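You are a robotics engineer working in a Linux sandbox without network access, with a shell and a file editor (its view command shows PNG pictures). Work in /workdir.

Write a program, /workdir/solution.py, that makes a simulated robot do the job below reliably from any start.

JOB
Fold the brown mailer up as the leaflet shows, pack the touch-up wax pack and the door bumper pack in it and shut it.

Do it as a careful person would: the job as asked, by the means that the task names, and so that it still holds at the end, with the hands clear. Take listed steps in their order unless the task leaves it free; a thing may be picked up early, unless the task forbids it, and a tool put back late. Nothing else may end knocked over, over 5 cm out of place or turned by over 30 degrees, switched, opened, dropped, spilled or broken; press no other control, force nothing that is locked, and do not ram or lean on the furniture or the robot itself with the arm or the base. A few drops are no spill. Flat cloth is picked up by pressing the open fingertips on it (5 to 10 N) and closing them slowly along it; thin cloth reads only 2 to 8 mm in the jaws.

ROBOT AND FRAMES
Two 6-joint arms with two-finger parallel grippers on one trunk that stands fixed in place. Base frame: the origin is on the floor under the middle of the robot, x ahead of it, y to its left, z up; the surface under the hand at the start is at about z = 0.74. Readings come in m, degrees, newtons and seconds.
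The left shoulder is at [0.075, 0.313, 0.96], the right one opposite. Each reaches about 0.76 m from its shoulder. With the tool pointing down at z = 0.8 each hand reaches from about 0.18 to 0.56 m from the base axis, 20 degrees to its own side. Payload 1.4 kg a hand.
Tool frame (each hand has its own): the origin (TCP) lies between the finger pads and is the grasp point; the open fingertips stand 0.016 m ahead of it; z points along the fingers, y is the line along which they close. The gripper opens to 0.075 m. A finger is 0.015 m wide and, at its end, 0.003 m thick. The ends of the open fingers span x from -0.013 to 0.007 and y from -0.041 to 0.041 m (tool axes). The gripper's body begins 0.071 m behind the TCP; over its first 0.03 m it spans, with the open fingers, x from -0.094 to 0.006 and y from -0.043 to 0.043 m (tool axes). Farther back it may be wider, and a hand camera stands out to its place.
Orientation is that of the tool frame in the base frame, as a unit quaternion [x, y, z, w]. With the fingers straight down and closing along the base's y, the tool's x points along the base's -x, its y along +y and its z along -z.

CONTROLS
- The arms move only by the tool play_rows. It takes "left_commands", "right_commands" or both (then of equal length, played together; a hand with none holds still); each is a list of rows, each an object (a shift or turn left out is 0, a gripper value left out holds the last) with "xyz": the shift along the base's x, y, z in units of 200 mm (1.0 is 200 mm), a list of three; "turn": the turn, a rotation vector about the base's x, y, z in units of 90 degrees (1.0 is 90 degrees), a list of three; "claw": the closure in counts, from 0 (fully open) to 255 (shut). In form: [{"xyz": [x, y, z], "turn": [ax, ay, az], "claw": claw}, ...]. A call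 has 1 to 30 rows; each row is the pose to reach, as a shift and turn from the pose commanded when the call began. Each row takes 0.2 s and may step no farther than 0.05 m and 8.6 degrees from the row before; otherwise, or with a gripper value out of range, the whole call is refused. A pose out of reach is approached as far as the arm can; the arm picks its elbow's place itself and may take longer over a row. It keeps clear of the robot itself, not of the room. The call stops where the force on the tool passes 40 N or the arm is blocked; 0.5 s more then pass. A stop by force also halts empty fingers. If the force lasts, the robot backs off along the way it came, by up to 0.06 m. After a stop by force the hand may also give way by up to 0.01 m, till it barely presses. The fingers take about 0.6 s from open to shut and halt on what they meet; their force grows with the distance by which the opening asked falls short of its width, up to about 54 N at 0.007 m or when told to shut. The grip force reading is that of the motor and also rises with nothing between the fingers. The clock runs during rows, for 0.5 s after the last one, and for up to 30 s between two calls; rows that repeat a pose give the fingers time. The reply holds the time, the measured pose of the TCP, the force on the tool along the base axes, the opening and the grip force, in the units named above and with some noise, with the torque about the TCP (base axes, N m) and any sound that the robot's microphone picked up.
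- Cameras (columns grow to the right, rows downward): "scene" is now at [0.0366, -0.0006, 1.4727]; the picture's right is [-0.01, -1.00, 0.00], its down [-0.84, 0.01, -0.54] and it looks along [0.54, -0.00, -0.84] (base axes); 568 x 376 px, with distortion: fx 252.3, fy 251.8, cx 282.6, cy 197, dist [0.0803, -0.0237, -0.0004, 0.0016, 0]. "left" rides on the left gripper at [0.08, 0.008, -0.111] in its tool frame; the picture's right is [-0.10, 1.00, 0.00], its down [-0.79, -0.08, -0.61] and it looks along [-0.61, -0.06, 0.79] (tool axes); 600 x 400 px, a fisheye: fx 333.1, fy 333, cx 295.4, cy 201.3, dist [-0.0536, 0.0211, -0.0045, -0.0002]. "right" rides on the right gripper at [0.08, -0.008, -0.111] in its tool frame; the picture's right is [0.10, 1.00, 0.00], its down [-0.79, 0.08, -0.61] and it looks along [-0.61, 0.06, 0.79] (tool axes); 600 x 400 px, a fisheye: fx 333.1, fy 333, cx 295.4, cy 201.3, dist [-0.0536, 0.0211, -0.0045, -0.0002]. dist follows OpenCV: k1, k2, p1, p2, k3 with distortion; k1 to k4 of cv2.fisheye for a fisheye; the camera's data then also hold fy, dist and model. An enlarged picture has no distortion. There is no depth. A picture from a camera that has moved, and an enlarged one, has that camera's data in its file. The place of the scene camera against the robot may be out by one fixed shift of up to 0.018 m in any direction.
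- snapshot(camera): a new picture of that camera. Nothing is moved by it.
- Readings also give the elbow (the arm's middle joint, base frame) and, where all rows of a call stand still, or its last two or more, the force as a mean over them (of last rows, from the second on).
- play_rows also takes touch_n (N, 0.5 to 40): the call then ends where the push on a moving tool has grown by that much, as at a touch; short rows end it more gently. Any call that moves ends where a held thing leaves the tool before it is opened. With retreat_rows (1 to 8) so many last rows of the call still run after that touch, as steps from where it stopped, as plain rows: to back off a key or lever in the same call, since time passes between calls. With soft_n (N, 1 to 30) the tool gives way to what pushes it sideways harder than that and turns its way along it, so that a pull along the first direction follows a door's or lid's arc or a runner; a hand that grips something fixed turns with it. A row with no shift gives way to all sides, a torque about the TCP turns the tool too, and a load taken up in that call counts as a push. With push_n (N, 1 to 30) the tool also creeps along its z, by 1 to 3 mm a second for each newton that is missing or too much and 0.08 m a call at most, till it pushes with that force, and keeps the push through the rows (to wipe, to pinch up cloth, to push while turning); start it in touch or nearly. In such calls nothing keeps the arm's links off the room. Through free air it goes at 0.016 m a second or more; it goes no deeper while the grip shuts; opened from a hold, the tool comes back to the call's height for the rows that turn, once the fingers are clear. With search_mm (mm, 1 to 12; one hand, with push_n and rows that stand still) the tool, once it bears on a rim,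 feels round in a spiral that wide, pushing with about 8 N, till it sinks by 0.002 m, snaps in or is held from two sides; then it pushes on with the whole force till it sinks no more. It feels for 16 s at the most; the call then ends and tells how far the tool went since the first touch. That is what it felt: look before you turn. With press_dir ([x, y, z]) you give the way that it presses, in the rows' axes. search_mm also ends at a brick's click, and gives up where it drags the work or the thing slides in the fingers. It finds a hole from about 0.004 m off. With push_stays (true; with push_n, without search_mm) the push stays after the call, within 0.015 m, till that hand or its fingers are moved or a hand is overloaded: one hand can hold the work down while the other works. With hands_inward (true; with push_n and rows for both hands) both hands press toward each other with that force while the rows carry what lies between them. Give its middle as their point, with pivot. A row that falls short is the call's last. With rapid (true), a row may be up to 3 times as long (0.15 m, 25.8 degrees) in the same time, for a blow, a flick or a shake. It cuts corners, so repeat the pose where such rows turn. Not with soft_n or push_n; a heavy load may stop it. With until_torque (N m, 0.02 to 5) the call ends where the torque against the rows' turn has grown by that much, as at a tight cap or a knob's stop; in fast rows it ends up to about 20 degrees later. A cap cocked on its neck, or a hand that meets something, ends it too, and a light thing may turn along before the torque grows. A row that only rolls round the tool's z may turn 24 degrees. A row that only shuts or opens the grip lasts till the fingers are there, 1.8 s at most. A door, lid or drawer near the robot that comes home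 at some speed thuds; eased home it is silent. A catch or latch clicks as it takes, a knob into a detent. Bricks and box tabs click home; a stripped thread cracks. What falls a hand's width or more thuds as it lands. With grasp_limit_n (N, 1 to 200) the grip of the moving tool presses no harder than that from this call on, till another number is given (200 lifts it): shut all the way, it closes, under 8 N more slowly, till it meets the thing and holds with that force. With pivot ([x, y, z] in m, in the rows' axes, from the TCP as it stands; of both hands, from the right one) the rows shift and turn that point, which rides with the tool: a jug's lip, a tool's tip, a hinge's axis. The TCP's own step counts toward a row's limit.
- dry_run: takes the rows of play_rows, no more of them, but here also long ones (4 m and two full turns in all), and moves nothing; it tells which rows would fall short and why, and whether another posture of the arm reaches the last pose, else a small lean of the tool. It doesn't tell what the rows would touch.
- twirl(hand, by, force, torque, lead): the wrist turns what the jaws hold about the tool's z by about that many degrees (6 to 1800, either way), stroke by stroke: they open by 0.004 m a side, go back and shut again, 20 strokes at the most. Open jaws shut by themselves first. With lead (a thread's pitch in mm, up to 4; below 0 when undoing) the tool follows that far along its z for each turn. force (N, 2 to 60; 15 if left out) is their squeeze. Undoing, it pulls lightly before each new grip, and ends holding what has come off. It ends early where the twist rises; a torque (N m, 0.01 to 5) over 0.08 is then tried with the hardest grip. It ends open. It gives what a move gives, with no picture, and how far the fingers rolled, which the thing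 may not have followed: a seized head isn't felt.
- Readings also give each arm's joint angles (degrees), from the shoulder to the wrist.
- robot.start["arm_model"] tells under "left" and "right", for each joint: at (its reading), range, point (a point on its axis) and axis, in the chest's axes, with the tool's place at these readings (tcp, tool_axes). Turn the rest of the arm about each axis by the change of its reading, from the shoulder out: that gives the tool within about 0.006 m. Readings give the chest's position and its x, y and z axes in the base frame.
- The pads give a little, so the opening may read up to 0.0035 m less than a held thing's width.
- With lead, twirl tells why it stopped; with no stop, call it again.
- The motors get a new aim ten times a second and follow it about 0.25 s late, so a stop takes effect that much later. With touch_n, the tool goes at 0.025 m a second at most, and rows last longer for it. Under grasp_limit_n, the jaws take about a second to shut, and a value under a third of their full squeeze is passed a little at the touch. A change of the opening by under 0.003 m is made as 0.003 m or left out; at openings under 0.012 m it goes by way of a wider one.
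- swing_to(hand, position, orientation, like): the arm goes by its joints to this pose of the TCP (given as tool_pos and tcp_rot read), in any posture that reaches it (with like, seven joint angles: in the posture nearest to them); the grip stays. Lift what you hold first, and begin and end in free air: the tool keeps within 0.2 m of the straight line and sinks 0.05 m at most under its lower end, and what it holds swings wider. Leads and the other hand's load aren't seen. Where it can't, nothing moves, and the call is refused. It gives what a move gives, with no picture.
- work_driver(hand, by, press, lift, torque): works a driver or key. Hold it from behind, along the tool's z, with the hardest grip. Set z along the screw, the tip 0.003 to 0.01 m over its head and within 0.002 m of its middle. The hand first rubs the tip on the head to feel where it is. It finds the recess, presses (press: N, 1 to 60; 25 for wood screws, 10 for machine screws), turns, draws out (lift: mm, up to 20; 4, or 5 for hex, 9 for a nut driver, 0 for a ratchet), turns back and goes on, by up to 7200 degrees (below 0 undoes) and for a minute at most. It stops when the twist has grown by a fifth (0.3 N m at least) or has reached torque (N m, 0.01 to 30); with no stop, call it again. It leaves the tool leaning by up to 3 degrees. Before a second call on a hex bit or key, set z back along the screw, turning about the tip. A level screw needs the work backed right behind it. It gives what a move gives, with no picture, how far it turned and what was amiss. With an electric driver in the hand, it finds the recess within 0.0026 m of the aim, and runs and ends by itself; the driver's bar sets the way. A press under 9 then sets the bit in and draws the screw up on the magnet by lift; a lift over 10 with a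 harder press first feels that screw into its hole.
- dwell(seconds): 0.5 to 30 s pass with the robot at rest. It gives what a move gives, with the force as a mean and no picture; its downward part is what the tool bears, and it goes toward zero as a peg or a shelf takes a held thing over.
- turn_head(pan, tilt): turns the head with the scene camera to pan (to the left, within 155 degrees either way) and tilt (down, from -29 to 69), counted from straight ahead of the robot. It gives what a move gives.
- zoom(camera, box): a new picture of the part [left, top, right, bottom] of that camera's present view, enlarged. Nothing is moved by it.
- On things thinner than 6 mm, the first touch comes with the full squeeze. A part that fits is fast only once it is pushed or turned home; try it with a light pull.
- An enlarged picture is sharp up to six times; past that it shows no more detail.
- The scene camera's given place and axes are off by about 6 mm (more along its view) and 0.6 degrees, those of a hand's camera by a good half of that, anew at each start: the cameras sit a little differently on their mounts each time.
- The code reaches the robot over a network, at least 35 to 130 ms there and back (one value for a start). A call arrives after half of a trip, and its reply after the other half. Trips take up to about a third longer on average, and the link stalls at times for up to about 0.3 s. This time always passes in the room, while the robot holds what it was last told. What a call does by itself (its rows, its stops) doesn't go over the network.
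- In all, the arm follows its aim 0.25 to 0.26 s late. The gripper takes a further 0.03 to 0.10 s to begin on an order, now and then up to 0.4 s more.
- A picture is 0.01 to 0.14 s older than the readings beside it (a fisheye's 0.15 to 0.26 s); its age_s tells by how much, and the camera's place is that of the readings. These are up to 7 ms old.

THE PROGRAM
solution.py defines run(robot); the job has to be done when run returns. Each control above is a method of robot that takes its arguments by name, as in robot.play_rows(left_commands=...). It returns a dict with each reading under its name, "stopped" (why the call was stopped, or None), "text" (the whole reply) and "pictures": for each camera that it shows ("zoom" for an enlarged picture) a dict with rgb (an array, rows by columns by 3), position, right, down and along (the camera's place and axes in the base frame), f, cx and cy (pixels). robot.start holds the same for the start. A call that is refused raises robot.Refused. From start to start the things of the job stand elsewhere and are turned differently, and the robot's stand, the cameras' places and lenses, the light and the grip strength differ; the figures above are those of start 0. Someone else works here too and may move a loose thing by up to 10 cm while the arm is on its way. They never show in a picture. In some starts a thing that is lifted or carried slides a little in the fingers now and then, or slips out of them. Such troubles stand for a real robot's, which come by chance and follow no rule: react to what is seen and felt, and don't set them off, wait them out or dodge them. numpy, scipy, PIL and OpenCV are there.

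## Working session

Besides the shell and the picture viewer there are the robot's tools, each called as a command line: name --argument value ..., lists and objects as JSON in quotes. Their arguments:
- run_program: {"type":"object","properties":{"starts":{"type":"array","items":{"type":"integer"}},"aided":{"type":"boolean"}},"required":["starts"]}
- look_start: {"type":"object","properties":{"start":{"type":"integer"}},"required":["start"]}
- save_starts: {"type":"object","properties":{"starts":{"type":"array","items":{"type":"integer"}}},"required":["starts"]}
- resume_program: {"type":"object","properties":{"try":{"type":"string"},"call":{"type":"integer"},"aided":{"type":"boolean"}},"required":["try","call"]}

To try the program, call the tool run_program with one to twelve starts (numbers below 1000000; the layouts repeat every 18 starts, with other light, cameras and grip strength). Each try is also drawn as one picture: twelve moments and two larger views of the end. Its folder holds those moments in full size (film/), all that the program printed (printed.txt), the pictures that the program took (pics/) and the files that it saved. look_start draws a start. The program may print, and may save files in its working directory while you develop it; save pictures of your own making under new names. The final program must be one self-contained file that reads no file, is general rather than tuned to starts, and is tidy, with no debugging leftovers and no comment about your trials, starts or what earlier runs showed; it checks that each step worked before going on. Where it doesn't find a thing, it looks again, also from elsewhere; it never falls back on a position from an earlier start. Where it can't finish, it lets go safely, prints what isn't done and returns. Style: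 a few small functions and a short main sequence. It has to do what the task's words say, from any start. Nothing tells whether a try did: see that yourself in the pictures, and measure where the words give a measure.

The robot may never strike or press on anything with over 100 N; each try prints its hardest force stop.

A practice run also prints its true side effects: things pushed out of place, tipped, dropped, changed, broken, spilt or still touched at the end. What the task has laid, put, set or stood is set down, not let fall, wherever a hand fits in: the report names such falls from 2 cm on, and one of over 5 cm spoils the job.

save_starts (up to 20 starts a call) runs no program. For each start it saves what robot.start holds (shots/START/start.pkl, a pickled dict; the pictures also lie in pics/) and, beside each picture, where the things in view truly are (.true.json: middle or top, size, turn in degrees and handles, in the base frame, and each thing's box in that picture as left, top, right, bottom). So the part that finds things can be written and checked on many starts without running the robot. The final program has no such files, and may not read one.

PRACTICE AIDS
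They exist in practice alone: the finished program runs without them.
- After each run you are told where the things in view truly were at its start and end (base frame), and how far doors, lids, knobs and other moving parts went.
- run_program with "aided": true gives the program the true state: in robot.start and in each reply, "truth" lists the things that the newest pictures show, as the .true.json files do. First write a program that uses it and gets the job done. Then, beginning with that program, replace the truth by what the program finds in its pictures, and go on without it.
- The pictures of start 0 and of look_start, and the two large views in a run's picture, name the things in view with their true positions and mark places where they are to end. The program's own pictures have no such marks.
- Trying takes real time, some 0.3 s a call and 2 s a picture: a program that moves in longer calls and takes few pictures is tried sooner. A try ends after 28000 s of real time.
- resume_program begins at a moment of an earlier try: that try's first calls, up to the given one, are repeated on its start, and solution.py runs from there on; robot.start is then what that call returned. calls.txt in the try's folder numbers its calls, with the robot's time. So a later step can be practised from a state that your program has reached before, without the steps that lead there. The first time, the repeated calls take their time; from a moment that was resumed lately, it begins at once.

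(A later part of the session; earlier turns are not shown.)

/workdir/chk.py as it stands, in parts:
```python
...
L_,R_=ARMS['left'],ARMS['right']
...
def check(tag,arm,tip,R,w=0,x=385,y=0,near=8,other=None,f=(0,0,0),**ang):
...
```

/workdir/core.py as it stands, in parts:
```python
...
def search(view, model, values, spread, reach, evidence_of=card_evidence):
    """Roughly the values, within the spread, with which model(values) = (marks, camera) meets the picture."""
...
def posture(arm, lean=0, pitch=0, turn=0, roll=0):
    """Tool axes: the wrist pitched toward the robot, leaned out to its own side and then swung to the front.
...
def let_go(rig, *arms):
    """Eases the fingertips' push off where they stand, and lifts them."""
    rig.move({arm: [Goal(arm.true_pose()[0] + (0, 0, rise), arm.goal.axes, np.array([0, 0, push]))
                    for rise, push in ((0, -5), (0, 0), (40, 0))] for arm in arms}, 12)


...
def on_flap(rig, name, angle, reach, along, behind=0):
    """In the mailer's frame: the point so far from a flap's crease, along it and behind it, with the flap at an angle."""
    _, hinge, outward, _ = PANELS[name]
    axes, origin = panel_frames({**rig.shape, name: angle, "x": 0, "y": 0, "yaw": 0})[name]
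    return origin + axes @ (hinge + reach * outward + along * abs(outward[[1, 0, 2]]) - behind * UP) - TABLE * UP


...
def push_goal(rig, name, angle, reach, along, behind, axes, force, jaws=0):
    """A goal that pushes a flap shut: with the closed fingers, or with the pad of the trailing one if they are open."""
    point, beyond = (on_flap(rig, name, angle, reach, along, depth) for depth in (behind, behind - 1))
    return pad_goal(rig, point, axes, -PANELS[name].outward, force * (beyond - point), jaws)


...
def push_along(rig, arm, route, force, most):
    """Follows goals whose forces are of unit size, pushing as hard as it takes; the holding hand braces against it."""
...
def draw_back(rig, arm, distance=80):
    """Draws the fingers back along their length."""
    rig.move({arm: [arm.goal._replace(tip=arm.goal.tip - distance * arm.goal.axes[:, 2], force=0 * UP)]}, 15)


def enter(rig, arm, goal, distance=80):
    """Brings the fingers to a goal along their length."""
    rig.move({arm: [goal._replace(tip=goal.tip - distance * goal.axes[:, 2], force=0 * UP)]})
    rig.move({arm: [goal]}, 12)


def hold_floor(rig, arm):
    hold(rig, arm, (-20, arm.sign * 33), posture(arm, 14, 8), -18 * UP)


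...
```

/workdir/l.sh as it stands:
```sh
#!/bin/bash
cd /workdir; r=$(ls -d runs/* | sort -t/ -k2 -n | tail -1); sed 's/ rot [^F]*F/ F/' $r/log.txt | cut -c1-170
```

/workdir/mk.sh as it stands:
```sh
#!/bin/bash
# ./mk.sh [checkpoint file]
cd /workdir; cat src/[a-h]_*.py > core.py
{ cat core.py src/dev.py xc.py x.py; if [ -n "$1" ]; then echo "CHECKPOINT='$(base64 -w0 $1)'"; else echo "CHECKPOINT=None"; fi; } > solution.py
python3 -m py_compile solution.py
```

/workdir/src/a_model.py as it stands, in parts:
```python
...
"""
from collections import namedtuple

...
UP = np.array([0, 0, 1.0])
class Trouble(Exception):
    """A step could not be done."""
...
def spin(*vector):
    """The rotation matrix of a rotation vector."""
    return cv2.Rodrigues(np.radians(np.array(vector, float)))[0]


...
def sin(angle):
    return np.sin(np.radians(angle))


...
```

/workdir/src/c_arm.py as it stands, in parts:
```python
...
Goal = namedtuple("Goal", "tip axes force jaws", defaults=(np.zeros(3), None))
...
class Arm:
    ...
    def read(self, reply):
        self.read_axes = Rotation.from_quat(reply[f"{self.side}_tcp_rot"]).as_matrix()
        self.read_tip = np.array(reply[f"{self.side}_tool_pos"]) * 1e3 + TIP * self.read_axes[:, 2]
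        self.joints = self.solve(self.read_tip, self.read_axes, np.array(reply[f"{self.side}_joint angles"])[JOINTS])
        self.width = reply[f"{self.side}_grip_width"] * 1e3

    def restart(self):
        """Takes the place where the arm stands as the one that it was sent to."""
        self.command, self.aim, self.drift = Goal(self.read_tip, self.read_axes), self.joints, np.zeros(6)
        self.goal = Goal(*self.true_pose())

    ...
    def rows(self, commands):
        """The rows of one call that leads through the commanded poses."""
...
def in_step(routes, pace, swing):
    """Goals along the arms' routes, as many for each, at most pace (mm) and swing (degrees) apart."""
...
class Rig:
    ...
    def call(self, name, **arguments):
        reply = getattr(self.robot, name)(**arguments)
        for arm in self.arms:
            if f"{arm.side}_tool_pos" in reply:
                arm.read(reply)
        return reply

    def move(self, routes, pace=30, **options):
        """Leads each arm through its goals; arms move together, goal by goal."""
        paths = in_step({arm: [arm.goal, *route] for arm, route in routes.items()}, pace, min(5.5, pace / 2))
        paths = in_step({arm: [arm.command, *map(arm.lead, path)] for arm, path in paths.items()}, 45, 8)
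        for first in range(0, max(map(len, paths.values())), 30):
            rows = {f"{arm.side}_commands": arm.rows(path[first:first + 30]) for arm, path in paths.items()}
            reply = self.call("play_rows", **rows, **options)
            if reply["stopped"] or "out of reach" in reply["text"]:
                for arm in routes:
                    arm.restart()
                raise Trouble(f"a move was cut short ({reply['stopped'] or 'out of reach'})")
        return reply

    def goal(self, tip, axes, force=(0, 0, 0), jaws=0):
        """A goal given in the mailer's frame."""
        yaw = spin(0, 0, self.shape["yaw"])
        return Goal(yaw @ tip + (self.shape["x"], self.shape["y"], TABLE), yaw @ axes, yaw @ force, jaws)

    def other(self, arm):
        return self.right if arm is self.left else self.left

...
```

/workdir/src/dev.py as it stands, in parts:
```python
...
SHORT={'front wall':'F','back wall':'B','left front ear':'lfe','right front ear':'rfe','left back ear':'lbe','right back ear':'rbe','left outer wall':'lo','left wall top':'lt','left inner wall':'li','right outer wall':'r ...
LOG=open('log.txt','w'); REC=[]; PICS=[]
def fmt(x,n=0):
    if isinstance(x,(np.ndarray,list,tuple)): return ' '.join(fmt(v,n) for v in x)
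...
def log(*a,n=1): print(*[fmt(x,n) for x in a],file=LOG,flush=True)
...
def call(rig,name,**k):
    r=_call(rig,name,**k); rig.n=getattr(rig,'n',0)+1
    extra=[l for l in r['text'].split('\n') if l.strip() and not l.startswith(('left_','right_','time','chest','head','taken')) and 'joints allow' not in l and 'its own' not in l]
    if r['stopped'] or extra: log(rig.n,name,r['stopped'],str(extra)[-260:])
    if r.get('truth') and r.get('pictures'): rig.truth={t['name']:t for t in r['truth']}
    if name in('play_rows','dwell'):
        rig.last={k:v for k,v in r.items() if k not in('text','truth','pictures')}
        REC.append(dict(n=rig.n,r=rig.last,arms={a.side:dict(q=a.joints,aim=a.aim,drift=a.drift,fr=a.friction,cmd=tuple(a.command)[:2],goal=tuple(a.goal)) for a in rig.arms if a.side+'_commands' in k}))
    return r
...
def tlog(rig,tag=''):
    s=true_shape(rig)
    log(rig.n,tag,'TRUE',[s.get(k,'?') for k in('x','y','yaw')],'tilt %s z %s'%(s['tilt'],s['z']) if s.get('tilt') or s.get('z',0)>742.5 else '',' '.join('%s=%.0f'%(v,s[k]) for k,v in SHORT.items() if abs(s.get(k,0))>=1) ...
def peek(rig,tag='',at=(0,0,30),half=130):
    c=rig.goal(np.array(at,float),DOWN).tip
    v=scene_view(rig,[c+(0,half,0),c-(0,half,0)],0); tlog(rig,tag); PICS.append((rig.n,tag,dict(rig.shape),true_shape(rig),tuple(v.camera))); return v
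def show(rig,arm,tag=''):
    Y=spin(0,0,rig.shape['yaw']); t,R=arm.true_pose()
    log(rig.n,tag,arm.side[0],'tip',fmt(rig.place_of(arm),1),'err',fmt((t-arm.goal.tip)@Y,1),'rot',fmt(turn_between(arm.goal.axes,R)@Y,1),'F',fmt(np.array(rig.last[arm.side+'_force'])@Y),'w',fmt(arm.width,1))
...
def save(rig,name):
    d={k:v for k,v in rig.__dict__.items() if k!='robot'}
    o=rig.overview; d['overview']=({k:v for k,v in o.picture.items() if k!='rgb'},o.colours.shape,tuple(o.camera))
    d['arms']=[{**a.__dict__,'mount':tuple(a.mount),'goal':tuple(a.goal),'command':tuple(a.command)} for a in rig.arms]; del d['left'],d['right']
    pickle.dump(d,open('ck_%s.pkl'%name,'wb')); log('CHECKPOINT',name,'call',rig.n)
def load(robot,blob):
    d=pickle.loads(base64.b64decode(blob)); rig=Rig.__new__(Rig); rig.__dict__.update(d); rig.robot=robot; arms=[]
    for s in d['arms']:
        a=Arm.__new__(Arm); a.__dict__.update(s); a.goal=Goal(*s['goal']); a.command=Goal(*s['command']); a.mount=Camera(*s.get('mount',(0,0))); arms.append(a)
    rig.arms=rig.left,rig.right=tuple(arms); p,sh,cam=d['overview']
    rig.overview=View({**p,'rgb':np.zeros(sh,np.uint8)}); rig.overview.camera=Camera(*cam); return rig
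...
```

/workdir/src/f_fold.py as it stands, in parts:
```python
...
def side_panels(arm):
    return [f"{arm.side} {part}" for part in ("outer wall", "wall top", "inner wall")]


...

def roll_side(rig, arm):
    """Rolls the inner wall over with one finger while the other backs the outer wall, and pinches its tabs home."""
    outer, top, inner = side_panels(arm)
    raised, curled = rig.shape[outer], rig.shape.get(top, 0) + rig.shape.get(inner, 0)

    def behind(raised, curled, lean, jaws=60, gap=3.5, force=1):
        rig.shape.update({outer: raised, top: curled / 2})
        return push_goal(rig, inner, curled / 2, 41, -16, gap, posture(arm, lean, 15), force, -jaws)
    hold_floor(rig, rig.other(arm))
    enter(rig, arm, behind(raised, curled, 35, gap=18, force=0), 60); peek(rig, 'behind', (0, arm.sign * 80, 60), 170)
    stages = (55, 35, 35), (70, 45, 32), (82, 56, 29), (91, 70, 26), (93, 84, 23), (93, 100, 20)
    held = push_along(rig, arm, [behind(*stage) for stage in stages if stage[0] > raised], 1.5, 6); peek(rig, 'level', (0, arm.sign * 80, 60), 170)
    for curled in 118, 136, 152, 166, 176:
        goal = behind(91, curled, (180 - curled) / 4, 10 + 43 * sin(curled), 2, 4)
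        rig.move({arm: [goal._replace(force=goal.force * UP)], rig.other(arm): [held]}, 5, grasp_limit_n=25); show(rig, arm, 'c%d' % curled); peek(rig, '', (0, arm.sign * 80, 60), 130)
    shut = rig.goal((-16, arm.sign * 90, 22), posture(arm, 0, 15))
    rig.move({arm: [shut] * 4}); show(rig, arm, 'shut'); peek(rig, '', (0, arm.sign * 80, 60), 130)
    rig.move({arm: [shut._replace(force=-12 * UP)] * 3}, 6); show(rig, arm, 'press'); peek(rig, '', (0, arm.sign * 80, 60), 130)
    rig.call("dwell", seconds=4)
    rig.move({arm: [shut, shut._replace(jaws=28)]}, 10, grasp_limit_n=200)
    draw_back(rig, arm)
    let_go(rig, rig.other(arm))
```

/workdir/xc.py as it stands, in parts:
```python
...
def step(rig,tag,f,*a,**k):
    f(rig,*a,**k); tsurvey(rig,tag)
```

```bash
cd /workdir; cat runs/048_start11/log.txt | cut -c1-200 | tail -50; python3 tools.py 048 4 340 '1:'; ls start0 start0/pics shots/11 shots/11/pics
```

```text
   36 0.9 7.9 33.7
   44 0.8 11.3 38.5
268 pry r tip -0.1 -188.6 44.7 err -0.1 -6.1 -3.5 rot -1.1 -0.0 0.0 F -0 -6 -1 w 40.5
269 bite r tip -4.9 -209.8 4.6 err -4.9 -5.7 0.7 rot -1.0 1.3 -0.2 F -5 -4 6 w 40.3
270 pried TRUE 429 12 4  F=77 B=73 lfe=89 rfe=90 lbe=84 rbe=84 rt=4 ri=3
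271 f2.2 r tip -0.1 -207.1 18.9 err -2.9 -6.3 -1.4 rot -1.3 0.6 -0.2 F 1 0 -3 w 25.6
272 f2.2 r tip 5.0 -186.7 55.3 err 2.3 -0.3 1.2 rot 0.2 -0.6 0.3 F 0 -0 -2 w 25.6
273 f1.4 r tip 4.1 -159.8 86.0 err 4.1 3.1 2.5 rot 0.7 -0.7 -0.1 F 1 -3 -2 w 25.6
274 f1.5 r tip 3.0 -136.7 102.0 err 3.0 0.6 -0.6 rot 0.4 -0.7 0.1 F 1 -2 -3 w 25.6
275 f1.4 r tip 1.2 -107.4 112.2 err 1.2 1.1 -1.3 rot 0.1 -0.4 0.2 F 0 -2 -2 w 25.5
276 f1.5 r tip 0.5 -78.9 115.2 err 0.5 -0.2 -1.0 rot 0.1 -0.3 0.2 F -4 -2 0 w 25.5
278 bent TRUE 429 12 4  F=77 B=73 lfe=89 rfe=90 lbe=84 rbe=88 ro=85 rt=10 ri=8 rw=32
286 rside TRUE 426 15 4  F=77 lfe=78 rfe=90 ro=46 rt=6 ri=4 rw=32
CHECKPOINT rside call 286
291 behind TRUE 426 15 4  F=77 B=73 lfe=78 rfe=90 lbe=84 rbe=84 ro=46 rt=6 ri=4
292 f0.8 r tip -18.6 -155.8 81.9 err -2.6 3.8 -1.6 rot 0.5 0.5 0.2 F 0 -1 -3 w 60.4
293 f1.2 r tip -17.5 -127.1 87.9 err -1.5 -1.2 -2.4 rot -0.1 0.3 -0.4 F -4 -2 -2 w 60.4
294 f1.5 r tip -15.5 -100.4 83.8 err 0.5 -2.7 -2.1 rot -0.2 0.1 -0.2 F -6 -4 1 w 60.4
295 f1.6 r tip -15.8 -83.9 70.6 err 0.2 -6.4 -3.0 rot -1.0 0.2 -0.7 F -2 -5 2 w 60.4
296 f1.8 r tip -15.8 -80.1 62.3 err 0.2 -8.1 -0.9 rot -1.2 0.3 -0.6 F -2 -4 4 w 60.4
297 f2.4 r tip -15.6 -78.3 55.3 err 0.4 -6.4 2.7 rot -0.5 0.1 -0.6 F -4 -4 6 w 60.4
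298 level TRUE 426 15 4  F=75 B=74 lfe=78 rfe=116 lbe=84 rbe=113 ro=96 rt=60 ri=32 rw=32
299 c118 r tip -16.3 -70.5 46.3 err -0.3 2.0 2.9 rot 0.8 -0.1 0.1 F -3 -2 4 w 47.9
300  TRUE 426 15 4  F=74 B=73 lfe=78 rfe=108 lbe=84 rbe=106 ro=94 rt=48 ri=64 rw=32
301 c136 r tip -16.4 -73.5 38.6 err -0.4 2.4 4.0 rot 0.9 0.5 -0.3 F 1 -1 6 w 39.5
302  TRUE 426 15 4  F=74 B=73 lfe=78 rfe=100 lbe=84 rbe=100 ro=93 rt=43 ri=88 rw=32
303 c152 r tip -16.2 -76.6 37.2 err -0.2 3.4 8.5 rot 1.4 0.3 -0.2 F -7 -6 8 w 32.9
304  TRUE 426 15 4  F=74 B=73 lfe=78 rfe=97 lbe=84 rbe=97 ro=92 rt=38 ri=101 rw=32
305 c166 r tip -16.3 -78.5 37.2 err -0.3 5.8 12.0 rot 2.3 0.6 -0.2 F -7 -7 8 w 30.0
306  TRUE 426 15 4  F=74 B=73 lfe=78 rfe=94 lbe=84 rbe=94 ro=91 rt=35 ri=107 rw=32
307 c176 r tip -16.1 -79.8 37.8 err -0.1 7.9 14.1 rot 2.8 0.3 -0.4 F -6 -6 9 w 29.5
308  TRUE 426 15 4  F=74 B=73 lfe=78 rfe=91 lbe=84 rbe=91 ro=90 rt=35 ri=109 rw=32
309 shut r tip -15.7 -80.5 37.6 err 0.3 9.5 15.6 rot 3.3 0.3 -0.5 F -5 -4 8 w 28.7
310  TRUE 426 15 4  F=74 B=73 lfe=78 rfe=89 lbe=84 rbe=89 ro=89 rt=35 ri=110 rw=32
311 press r tip -17.4 -80.3 34.9 err -1.4 9.7 12.9 rot 2.7 0.9 -0.3 F -1 -1 18 w 28.1
312  TRUE 426 15 4  F=74 B=74 lfe=78 rfe=89 lbe=84 rbe=89 ro=89 rt=35 ri=111 rw=32
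315 play_rows stopped in row 5 (right hand): the held thing left the tool; the commanded pose is now the measured one ['stopped in row 5 (right hand): the held thing left the tool; the commanded pose 
line 1011, in step
    f(rig,*a,**k); tsurvey(rig,tag)
    ~^^^^^^^^^^^^
  File "solution.py", line 925, in roll_side
    draw_back(rig, arm)
    ~~~~~~~~~^^^^^^^^^^
  File "solution.py", line 778, in draw_back
    rig.move({arm: [arm.goal._replace(tip=arm.goal.tip - distance * arm.goal.axes[:, 2], force=0 * UP)]}, 15)
    ~~~~~~~~^^^^^^^^^^^^^^^^^^^^^^^^^^^^^^^^^^^^^^^^^^^^^^^^^^^^^^^^^^^^^^^^^^^^^^^^^^^^^^^^^^^^^^^^^^^^^^^^^
  File "solution.py", line 452, in move
    raise Trouble(f"a move was cut short ({reply['stopped'] or 'out of reach'})")
<run_path>.Trouble: a move was cut short (stopped in row 5 (right hand): the held thing left the tool; the commanded pose is now the measured one)

runs/048_start11 15
shots/11:
pics
start.pkl

shots/11/pics:
000_left.json
000_left.png
000_left.true.json
000_right.json
000_right.png
000_right.true.json
000_scene.json
000_scene.png
000_scene.true.json

start0:
pics

start0/pics:
000_left.json
000_left.png
000_right.json
000_right.png
000_scene.json
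000_scene.png
```

View /workdir/tmp/a.png

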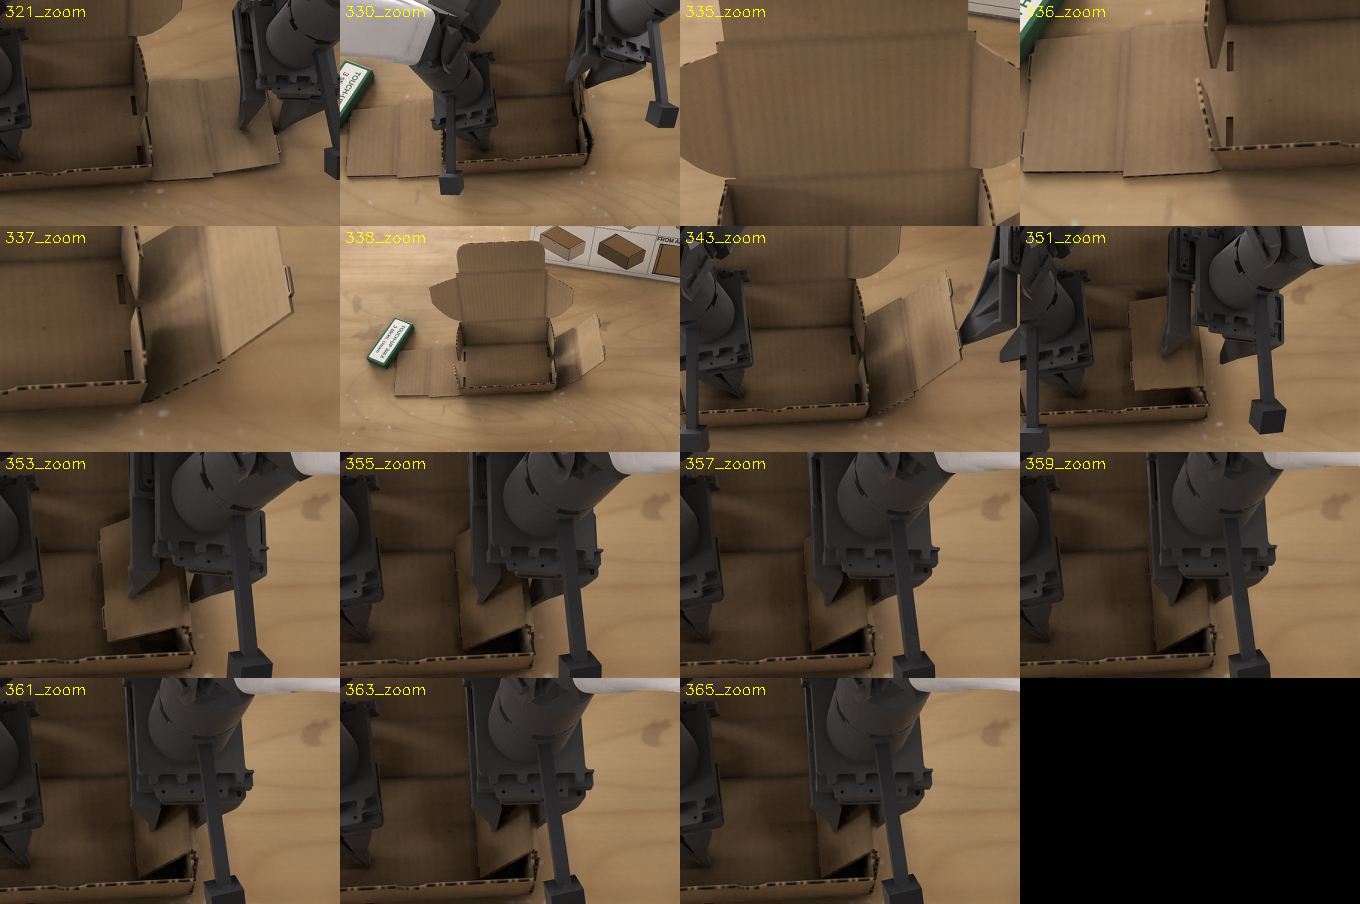

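```bash
cd /workdir
cat > t.py <<'E'
from chk import *
base=dict(F=90,B=90,lfe=88,lbe=88,rfe=90,rbe=90,rw=32,ro=90,rt=60,ri=40)
for lo in 0,46:
  for lean,pitch,roll in (25,0,-90),(15,0,-90),(10,0,90),(50,0,90),(60,0,90):
    check('lo%d %d %d'%(lo,lean,roll),L_,(0,84,52),posture(L_,lean,pitch,0,roll),30,x=412,f=(0,0,-10),other=(R_,(-8,-70,50),posture(R_,15,32),50),lo=lo,**base)
for p in 15,25,32,38:
  for tip,lean,w,rt,ri in ((-8,-80,62),20,60,55,40),((-8,-72,40),10,38,80,60),((-8,-90,22),0,10,90,90),((-8,-125,88),32,60,25,20):
    check('work p%d'%p,R_,tip,posture(R_,lean,p),w,x=412,**{**base,'rt':rt,'ri':ri,'ro':90 if rt>30 else 70})
E
python3 t.py
```

```text
lo0 25 -90 [ 0 84 52] | lfe:fin+4 tip+0, lbe:fin-4 tip-0, OTHER cam-fin+ 103 | low 91 j6 11 
lo0 15 -90 [ 0 84 52] | lfe:fin+5 tip+0, lbe:fin-5 tip-0, OTHER cam-fin+ 76 | low 112 j6 8 
lo0 10 90  [ 0 84 52] | T:m50, lfe:fin-5 tip-0, lbe:fin+5 tip+0, OTHER fin--fin+ 46 | low 137 j4 44 
lo0 50 90  [ 0 84 52] | lfe:fin-1 tip-0, lbe:fin+1 tip+0, OTHER tip--tip+ 124 | low 54 j5 41 
lo0 60 90  [ 0 84 52] | lfe:fin-2 tip-0, lbe:fin+2 tip+0, OTHER tip--tip+ 124 | low 28 j5 30 
lo46 25 -90 [ 0 84 52] | lfe:fin+4 tip+0, lbe:fin-4 tip-0, li:fin+0 fin-0 rail5, OTHER cam-fin+ 103 | low 91 j6 11 
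lo46 15 -90 [ 0 84 52] | lfe:fin+5 tip+0, lbe:fin-5 tip-0, li:fin+0 fin-0, OTHER cam-fin+ 76 | low 112 j6 8 
lo46 10 90 [ 0 84 52] | T:m50, lfe:fin-5 tip-0, lbe:fin+5 tip+0, OTHER fin--fin+ 46 | low 137 j4 44 
lo46 50 90 [ 0 84 52] | lfe:fin-1 tip-0, lbe:fin+1 tip+0, OTHER tip--tip+ 124 | low 54 j5 41 
lo46 60 90 [ 0 84 52] | lfe:fin-2 tip-0, lbe:fin+2 tip+0, li:rail6, OTHER tip--tip+ 124 | low 28 j5 30 
work p15   [ -8 -80  62] | L:fin+0 rail2, T:fin+0 rail0, rw:fin+0 fin-3 rail2, ri:tip+4 | low 125 j4 70 
work p15   [ -8 -72  40] | L:fin+0 rail0, T:m50 rail3, rfe:fin-0 tip-0, rbe:fin-4 tip-3, rw:fin-0 rail0 wrist0, ro:fin-0 tip-0, rt:fin-2, ri:fin-8 | low 114 j4 65 
work p15   [ -8 -90  22] | L:fin+0 rail0, T:m50, rfe:fin+4 fin-3 tip+4 tip-3, rbe:fin+4 fin-3 tip+5 tip-5, rw:fin+0 fin-0 rail0 wrist0, ro:fin+7 fin-0 tip+7 tip-0, rt:fin+1 fin-2, ri:fin+0 fin-7 tip+0 tip-7 | low 104 j4 61 
work p15   [  -8 -125   88] | rw:fin+6, ri:fin+5 tip+0 | low 135 j5 62 
work p25   [ -8 -80  62] | rw:fin+7, ri:tip+3 | low 118 j5 83 
work p25   [ -8 -72  40] | rfe:fin-0 tip-0, rbe:fin-7 tip-6, rw:fin-0 rail0, ro:fin-0 tip-0, rt:fin-2, ri:fin-8 | low 102 j3 78 
work p25   [ -8 -90  22] | T:m50, rfe:fin+4 fin-3 tip+4 tip-3, rbe:fin+4 fin-4 tip+6 tip-6, rw:fin+6 fin-0 rail0, ro:fin+7 fin-0 tip+7 tip-0, rt:fin+1 fin-2, ri:fin+0 fin-7 tip+0 tip-7 | low 88 j5 74 
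work p25   [  -8 -125   88] | ri:fin+4 tip+0 | low 130 j5 67 
work p32   [ -8 -80  62] | ri:tip+2 | low 102 j4 81 
work p32   [ -8 -72  40] | rfe:fin-0 tip-0, rbe:tip-7, rw:fin-0 rail7, ro:fin-0 tip-0, rt:fin-2, ri:fin-8 tip+8 | low 85 j5 78 
work p32   [ -8 -90  22] | rfe:fin+4 fin-3 tip+4 tip-3, rbe:fin+7 fin-6 tip+8 tip-7, rw:fin-0 rail2, ro:fin+7 fin-0 tip+7 tip-0, rt:fin+1 fin-2, ri:fin+0 fin-7 tip+0 tip-7 | low 71 j5 70 
work p32   [  -8 -125   88] | ri:fin+3 tip+0 | low 121 j5 71 
work p38   [ -8 -80  62] | ri:tip+2 | low 88 j4 72 
work p38   [ -8 -72  40] | rfe:fin-0 tip-0, rw:fin-6, ro:fin-0 tip-0, rt:fin-2, ri:fin-8 tip+8 | low 70 j5 73 
work p38   [ -8 -90  22] | F:fin+5 fin-7, rfe:fin+4 fin-3 tip+4 tip-3, ro:fin+7 fin-0 tip+7 tip-0, rt:fin+1 fin-2, ri:fin+0 fin-7 tip+0 tip-7 | low 56 j5 66 
work p38   [  -8 -125   88] | ri:fin+2 tip+0 | low 108 j4 66 
```

```bash
cd /workdir; python3 - <<'E'
s=open('src/c_arm.py').read()
a=s.index('    def move(self'); b=s.index('    def goal(self')
s=s[:a]+'''    def move(self, routes, pace=30, **options):
        """Leads each arm through its goals; arms move together, goal by goal."""
        paths = in_step({arm: [arm.goal, *route] for arm, route in routes.items()}, pace, min(5.5, pace / 2))
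        paths = {arm: [*map(arm.lead, path)] for arm, path in paths.items()}
        while any(paths.values()):
            paths = in_step({arm: [arm.command, *path] for arm, path in paths.items()}, 45, 8)
            reply = self.call("play_rows", **{f"{arm.side}_commands": arm.rows(path[:30]) for arm, path in paths.items()}, **options)
            stop = re.search(r"row (\\d+).*left the tool", reply["stopped"] or "")
            if stop:
                for arm in routes:
                    arm.command = Goal(arm.read_tip, arm.read_axes)
            elif reply["stopped"] or "out of reach" in reply["text"]:
                for arm in routes:
                    arm.restart()
                raise Trouble(f"a move was cut short ({reply['stopped'] or 'out of reach'})")
            paths = {arm: path[int(stop[1]) - 1 if stop else 30:] for arm, path in paths.items()}

'''+s[b:]
open('src/c_arm.py','w').write(s)
s=open('src/a_model.py').read()
s=s.replace('from collections import namedtuple','import re\nfrom collections import namedtuple')
open('src/a_model.py','w').write(s)
s=open('src/f_fold.py').read()
a=s.index('def roll_side')
s=s[:a]+'''def press_ears(rig, arm):
    """Presses both ears on an arm's side down by their top edges, which stands the front and back walls upright."""
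    def on_ears(rise, force, **walls):
        rig.shape.update(walls)
        ears = [(f"{arm.side} {end} ear", along) for end, along in (("front", -108.5), ("back", 108.5))]
        front, back = (on_flap(rig, ear, rig.shape[ear], 40, along) for ear, along in ears)
        slant = np.degrees(np.arctan2(back[1] - front[1], back[0] - front[0]))
        tip = (front + back) / 2 + (0, -8 * arm.sign, rise)
        return rig.goal(tip, spin(0, 0, np.clip(slant, -5, 5)) @ posture(arm, 25, 0, 0, -90), -force * UP, back[0] - front[0] - 3)
    rig.move({arm: [on_ears(70, 0)]})
    rig.move({arm: [on_ears(12, 0), on_ears(0, 3)]}, 8); show(rig, arm, 'ears'); peek(rig, 'on ears', (0, arm.sign * 40, 60), 150)
    rig.move({arm: [on_ears(0, 12, **{"front wall": 90, "back wall": 90})]}, 4); show(rig, arm, 'ears'); peek(rig, 'on ears', (0, arm.sign * 40, 60), 150)


def roll_side(rig, arm):
    """Rolls the inner wall over with one finger while the other backs the outer wall, and pinches its tabs home."""
    outer, top, inner = side_panels(arm)
    holder, raised, curled = rig.other(arm), rig.shape[outer], rig.shape.get(top, 0) + rig.shape.get(inner, 0)

    def behind(raised, curled, lean, jaws=60, gap=3.5, force=1):
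        rig.shape.update({outer: raised, top: curled / 2})
        return push_goal(rig, inner, curled / 2, 41, -8, gap, posture(arm, lean, 32), force, -jaws)
    hold_floor(rig, holder)
    enter(rig, arm, behind(raised, curled, 35, gap=18, force=0), 60)
    stages = (55, 35, 35), (70, 45, 32), (82, 56, 29), (88, 70, 26), (89, 86, 23)
    push_along(rig, arm, [behind(*stage) for stage in stages if stage[0] > raised], 1.5, 6); peek(rig, 'level', (0, arm.sign * 40, 60), 150)
    if arm is rig.right:
        let_go(rig, holder)
        draw_back(rig, holder, 70)
        press_ears(rig, holder)
    save(rig, 'level')
    for curled in 100, 118, 136, 152, 166, 176:
        goal = behind(91, curled, (180 - curled) / 4, 10 + 43 * sin(curled), 2, 4)
        rig.move({arm: [goal._replace(force=goal.force * UP)]}, 5, grasp_limit_n=25); show(rig, arm, 'c%d' % curled); peek(rig, '', (0, arm.sign * 40, 60), 150)
    shut = rig.goal((-8, arm.sign * 90, 22), posture(arm, 0, 32))
    rig.move({arm: [shut] * 4}); show(rig, arm, 'shut'); peek(rig, '', (0, arm.sign * 40, 60), 150)
    rig.move({arm: [shut._replace(force=-12 * UP)] * 3}, 6); show(rig, arm, 'press'); peek(rig, '', (0, arm.sign * 40, 60), 150)
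    rig.call("dwell", seconds=4)
    rig.move({arm: [shut, shut._replace(jaws=35)]}, 10, grasp_limit_n=200); peek(rig, 'open', (0, arm.sign * 40, 60), 150)
    draw_back(rig, arm)
    let_go(rig, holder)
'''
open('src/f_fold.py','w').write(s)
E
cat > x.py <<'E'
def experiment(rig):
    rig.shape['back wall']=73; rig.shape['left back ear']=84
    step(rig,'rroll',roll_side,rig.right)
E
./mk.sh runs/048_start11/ck_rside.pkl
```

```text
(no output)
```

resume_program --try "048_start11" --call 286 --aided true

```text
start 11: the program ran to its end; ended at 600 s after 43 calls; force stops 0; side effects: none; picture: runs/051_start11/film.png
truly, at the start (base frame, m): brown mailer middle [0.404, -0.057, 0.741], turned -54.0 degrees; touch-up wax pack middle [0.473, 0.249, 0.749], turned 162.0 degrees; brown mailer inside top [0.407, -0.055, 0.743], turned -54.0 degrees; door bumper pack middle [0.513, -0.408, 0.749], turned 157.0 degrees; black bar pull middle [0.531, 0.65, 0.825], turned -95.0 degrees; cabinet hinge carton middle [0.37, 0.73, 0.832], turned 180.0 degrees; brown mailer right front ear middle [0.402, -0.201, 0.741], turned to -0.0 degrees (shut 90.0, open 0.0); brown mailer left lid wing middle [0.482, 0.131, 0.741], turned to 0.0 degrees (shut 90.0, open 0.0); brown mailer left inner wall middle [0.289, 0.099, 0.741], turned to 0.0 degrees (shut 90.0, open 0.0)
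truly, at the end (base frame, m): brown mailer middle [0.426, 0.016, 0.741], turned -86.0 degrees; touch-up wax pack middle [0.481, 0.26, 0.749], turned 156.0 degrees; brown mailer inside top [0.43, 0.017, 0.743], turned -86.0 degrees; door bumper pack middle [0.513, -0.408, 0.749], turned 157.0 degrees; brown mailer left inner wall middle [0.413, 0.21, 0.742], turned to 0.0 degrees (shut 90.0, open 0.0); cabinet hinge carton middle [0.37, 0.73, 0.832], turned 180.0 degrees; black bar pull middle [0.531, 0.65, 0.825], turned -95.0 degrees; brown mailer left wall top middle [0.415, 0.176, 0.742], turned to 0.3 degrees (shut 90.0, open 0.0); brown mailer left lid wing middle [0.49, 0.126, 0.859], turned to 0.5 degrees (shut 90.0, open 0.0); brown mailer left front ear middle [0.385, 0.108, 0.774], turned to 80.7 degrees (shut 90.0, open 0.0); brown mailer left outer wall middle [0.418, 0.141, 0.742], turned to 0.0 degrees (shut 90.0, open 0.0); brown mailer right wall top middle [0.433, -0.074, 0.806], turned to 69.5 degrees (shut 90.0, open 0.0); brown mailer right lid wing middle [0.493, -0.081, 0.86], turned to 31.9 degrees (shut 90.0, open 0.0); brown mailer right front ear middle [0.398, -0.076, 0.774], turned to 89.5 degrees (shut 90.0, open 0.0); brown mailer right outer wall middle [0.433, -0.077, 0.773], turned to 89.8 degrees (shut 90.0, open 0.0); brown mailer right inner wall middle [0.432, -0.07, 0.776], turned to 109.1 degrees (shut 90.0, open 0.0)
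truly, parts that move: brown mailer right front ear turns from 90 (shut) to 0 (open) degrees: -0 at the start, -0 to 118 on the way, 89.5 at the end; brown mailer left lid wing turns from 90 (shut) to 0 (open) degrees: 0 at the start, 0 to 0.5 on the way, 0.5 at the end; brown mailer left inner wall turns from 90 (shut) to 0 (open) degrees: 0 at the start, 0 to 0 on the way, 0 at the end; brown mailer right inner wall turns from 90 (shut) to 0 (open) degrees: 4.3 at the start, 4.3 to 109.2 on the way, 109.1 at the end; brown mailer right wall top turns from 90 (shut) to 0 (open) degrees: 5.6 at the start, 5.6 to 88.7 on the way, 69.5 at the end; brown mailer left wall top turns from 90 (shut) to 0 (open) degrees: 0.3 at the start, 0.3 to 0.3 on the way, 0.3 at the end; brown mailer left front ear turns from 90 (shut) to 0 (open) degrees: 77.6 at the start, 77.6 to 81.6 on the way, 80.7 at the end; brown mailer right outer wall turns from 90 (shut) to 0 (open) degrees: 46.4 at the start, 46.4 to 95.7 on the way, 89.8 at the end
```

```bash
cd /workdir; ./l.sh; python3 tools.py last 4 340 '0:'
```

```text
291 f0.9 r tip -9.6 -156.1 83.4 err -1.6 3.5 -0.0 F 2 -2 -4 w 60.4
292 f1.0 r tip -10.2 -126.0 87.6 err -2.2 -0.2 -2.7 F -2 -2 -2 w 60.4
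293 f1.6 r tip -8.7 -103.8 82.1 err -0.7 -6.0 -3.8 F -4 -4 3 w 60.4
294 f1.7 r tip -8.6 -90.0 71.5 err -0.6 -8.1 -4.3 F -3 -6 3 w 60.2
295 f2.0 r tip -7.4 -83.6 64.6 err 0.6 -6.8 -0.4 F -3 -5 3 w 60.4
296 level TRUE 426 15 4  F=76 B=73 lfe=78 rfe=118 lbe=84 rbe=113 ro=96 rt=60 ri=18 rw=32
300 ears l tip -1.4 88.3 64.4 err -3.0 -0.3 2.6 F -5 1 8 w 61.4
301 on ears TRUE 426 16 4  F=74 B=74 lfe=82 rfe=112 lbe=88 rbe=113 ro=95 rt=62 ri=15 rw=32
302 ears l tip -0.5 91.8 55.8 err -0.2 3.3 2.5 F -2 1 17 w 30.2
303 on ears TRUE 426 16 4  F=85 B=82 lfe=81 rfe=100 lbe=85 rbe=96 ro=91 rt=68 ri=15 rw=32
CHECKPOINT level call 303
304 c100 r tip -13.5 -72.3 48.3 err -5.5 -1.6 -5.7 F -2 -1 3 w 52.1
305  TRUE 426 16 4  F=85 B=83 lfe=81 rfe=90 lbe=85 rbe=92 ro=90 rt=84 ri=25 rw=32
306 c118 r tip -14.4 -73.9 38.3 err -6.4 -1.4 -5.2 F -2 -2 3 w 49.2
307  TRUE 426 16 4  F=85 B=83 lfe=81 rfe=90 lbe=85 rbe=91 ro=90 rt=86 ri=40 rw=32
308 c136 r tip -13.6 -75.7 31.7 err -5.6 0.2 -2.9 F -3 -3 4 w 39.5
309  TRUE 426 16 4  F=85 B=84 lfe=81 rfe=90 lbe=85 rbe=89 ro=89 rt=89 ri=52 rw=32
310 c152 r tip -12.5 -80.1 26.0 err -4.5 -0.0 -2.7 F 0 -1 2 w 29.1
311  TRUE 426 16 4  F=85 B=84 lfe=81 rfe=90 lbe=84 rbe=89 ro=89 rt=89 ri=67
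312 c166 r tip -12.0 -83.5 25.0 err -4.0 0.8 -0.2 F -3 -4 3 w 21.1
313  TRUE 426 16 4  F=85 B=84 lfe=81 rfe=90 lbe=84 rbe=89 ro=89 rt=88 ri=77 rw=32
314 c176 r tip -11.8 -86.4 25.6 err -3.8 1.3 1.9 F -6 -6 5 w 14.4
315  TRUE 426 16 4  F=85 B=83 lfe=81 rfe=90 lbe=85 rbe=90 ro=90 rt=72 ri=100 rw=32
316 shut r tip -11.0 -89.4 25.4 err -3.0 0.6 3.4 F -5 -3 5 w 8.7
317  TRUE 427 16 4  F=85 B=83 lfe=81 rfe=90 lbe=85 rbe=90 ro=90 rt=71 ri=109 rw=32
318 press r tip -14.3 -88.4 21.8 err -6.3 1.6 -0.2 F -3 -1 16 w 8.7
319  TRUE 427 16 4  F=85 B=83 lfe=81 rfe=90 lbe=84 rbe=90 ro=90 rt=71 ri=109 rw=32
322 open TRUE 427 16 4  F=85 B=83 lfe=81 rfe=90 lbe=85 rbe=90 ro=90 rt=70 ri=109 rw=32
329 rroll TRUE 426 16 4  F=85 lfe=81 rfe=90 ro=90 rt=70 ri=109 rw=32
CHECKPOINT rroll call 329
runs/051_start11 17
```

View /workdir/tmp/a.png

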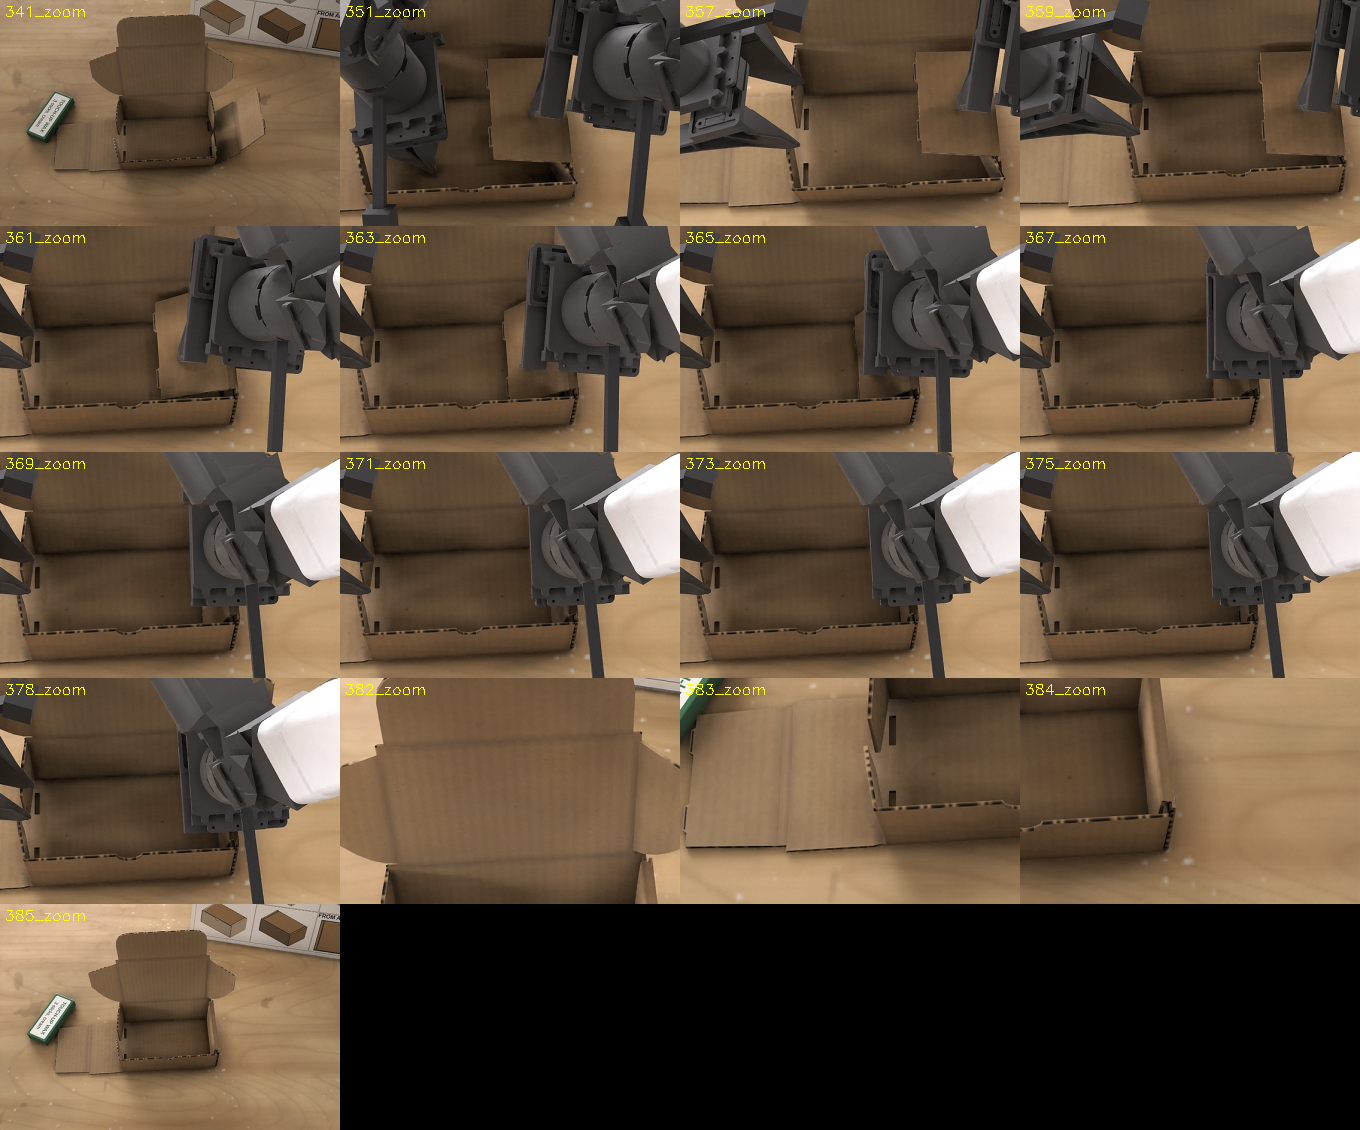

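```bash
cd /workdir; ls runs/051_start11; tail -22 runs/051_start11/calls.txt | cut -c1-250; python3 - <<'E'
import pickle
R,P=pickle.load(open('runs/051_start11/rec.pkl','rb'))
ks=set()
for r in R: ks|=set(r['r'])
print(ks)
for r in R:
    x={k:v for k,v in r['r'].items() if not k.startswith(('left_','right_','chest','head','time'))}
    if any(x.values()): print(r['n'],x)
E
grep -il "click" -r runs/051_start11 | head
```

```text
calls.txt
ck_level.pkl
ck_rroll.pkl
film
film.png
log.txt
pics
printed.txt
rec.pkl
solution.py
sv_329_rroll.pkl
308 577.8 s play_rows
309 577.9 s zoom
310 579.0 s play_rows
311 579.1 s zoom
312 580.1 s play_rows
313 580.2 s zoom
314 581.3 s play_rows
315 581.4 s zoom
316 582.8 s play_rows
317 582.9 s zoom
318 584.7 s play_rows
319 584.8 s zoom
320 589.4 s dwell
321 591.1 s play_rows
322 591.1 s zoom
323 593.0 s play_rows
324 595.0 s play_rows
325 599.0 s play_rows
326 599.2 s zoom
327 599.4 s zoom
328 599.5 s zoom
329 599.5 s zoom
{"right joints allow a turn about the tool's z of", 'left_tool_pos', 'left_elbow', 'right_joint angles', 'left_grip_width', 'chest position', 'right_mean force', "left joints allow a turn about the tool's z of", 'left_mean force', 'right_ft_torque', 'time', 'left_ft_torque', 'right_force', 'left_tcp_rot', 'right_tcp_rot', 'stopped', 'left_force', 'right_gripper_force', 'right_tool_pos', 'chest axes', 'right_elbow', 'head pan, tilt', 'left_joint angles', 'right_grip_width', 'left_gripper_force'}
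287 {'stopped': None, "left joints allow a turn about the tool's z of": [160.0, -80.0]}
288 {'stopped': None, "left joints allow a turn about the tool's z of": [160.0, -80.0]}
289 {'stopped': None, "right joints allow a turn about the tool's z of": [110.0, -130.0]}
290 {'stopped': None, "right joints allow a turn about the tool's z of": [100.0, -140.0]}
291 {'stopped': None, "left joints allow a turn about the tool's z of": [160.0, -80.0], "right joints allow a turn about the tool's z of": [90.0, -140.0]}
292 {'stopped': None, "left joints allow a turn about the tool's z of": [160.0, -80.0], "right joints allow a turn about the tool's z of": [90.0, -150.0]}
293 {'stopped': None, "left joints allow a turn about the tool's z of": [160.0, -80.0], "right joints allow a turn about the tool's z of": [90.0, -150.0]}
294 {'stopped': None, "left joints allow a turn about the tool's z of": [160.0, -80.0], "right joints allow a turn about the tool's z of": [80.0, -150.0]}
295 {'stopped': None, "left joints allow a turn about the tool's z of": [160.0, -80.0], "right joints allow a turn about the tool's z of": [80.0, -150.0]}
297 {'stopped': None, "left joints allow a turn about the tool's z of": [160.0, -80.0]}
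298 {'stopped': None, "left joints allow a turn about the tool's z of": [160.0, -80.0]}
299 {'stopped': None, "left joints allow a turn about the tool's z of": [230.0, -10.0]}
300 {'stopped': None, "left joints allow a turn about the tool's z of": [230.0, -10.0]}
302 {'stopped': None, "left joints allow a turn about the tool's z of": [230.0, -10.0]}
304 {'stopped': None, "right joints allow a turn about the tool's z of": [80.0, -150.0]}
306 {'stopped': None, "right joints allow a turn about the tool's z of": [90.0, -150.0]}
308 {'stopped': None, "right joints allow a turn about the tool's z of": [90.0, -150.0]}
310 {'stopped': None, "right joints allow a turn about the tool's z of": [90.0, -150.0]}
312 {'stopped': None, "right joints allow a turn about the tool's z of": [90.0, -150.0]}
314 {'stopped': None, "right joints allow a turn about the tool's z of": [90.0, -150.0]}
316 {'stopped': None, "right joints allow a turn about the tool's z of": [90.0, -150.0]}
318 {'stopped': None, "right joints allow a turn about the tool's z of": [90.0, -150.0]}
321 {'stopped': None, "right joints allow a turn about the tool's z of": [90.0, -150.0]}
323 {'stopped': None, "right joints allow a turn about the tool's z of": [80.0, -150.0]}
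324 {'stopped': None, "left joints allow a turn about the tool's z of": [230.0, -10.0]}
325 {'stopped': None, "left joints allow a turn about the tool's z of": [90.0, -160.0], "right joints allow a turn about the tool's z of": [160.0, -90.0]}
```

View /workdir/runs/051_start11/pics/384_zoom.png

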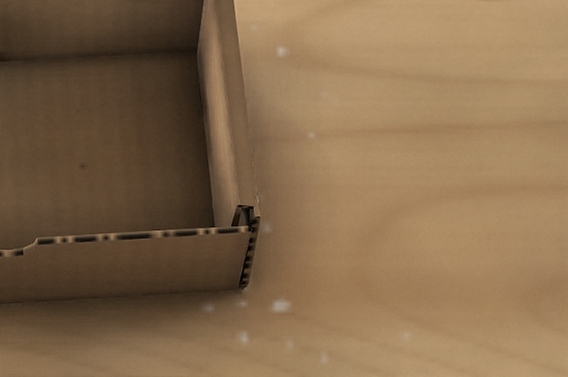

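```bash
cd /workdir; python3 - <<'E'
s=open('src/dev.py').read()
s=s.replace("""' '.join('%s=%.0f'%(v,s[k]) for k,v in SHORT.items() if abs(s.get(k,0))>=1),n=0)""","""' '.join(('%s=%.1f' if v in FINE else '%s=%.0f')%(v,s[k]) for k,v in SHORT.items() if abs(s.get(k,0))>=1),n=0)""")
s=s.replace("LOG=open","FINE=()\nLOG=open")
s=s.replace("""    if r['stopped'] or extra:""","""    if 'click' in r['text'] or 'sound' in r['text']: log(rig.n,'SOUND',[l for l in r['text'].split('\\n') if 'click' in l or 'sound' in l])
    if r['stopped'] or extra:""")
open('src/dev.py','w').write(s)
E
cat > x.py <<'E'
FINE=('F','B','ro','rt','ri')
def experiment(rig):
    rig.shape['back wall']=83; arm=rig.right
    def st(tag,*g,pace=8,**k): rig.move({arm:list(g)},pace,**k); show(rig,arm,tag); peek(rig,'',(0,-60,50),110)
    ax=posture(arm,0,32,0)
    top=lambda h,f,j=0: rig.goal((0,-89,h),ax,-f*UP,j)
    rig.move({arm:[top(130,0)]})
    st('touch',top(80,0),top(68,3))
    st('10',top(67,10)); st('20',top(67,20)); st('28',top(67,28))
    st('off',top(67,5),top(90,0))
    save(rig,'pressed')
    st('in',top(90,0,35),top(12,0,35))
    st('pinch',*[top(12,0,0)]*5,grasp_limit_n=200)
    st('down',top(12,15,0))
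    rig.call('dwell',seconds=8)
    st('up',top(12,0,0),top(12,0,35),top(12,0,35),top(100,0,35))
E
./mk.sh runs/051_start11/ck_rroll.pkl
```

```text
(no output)
```

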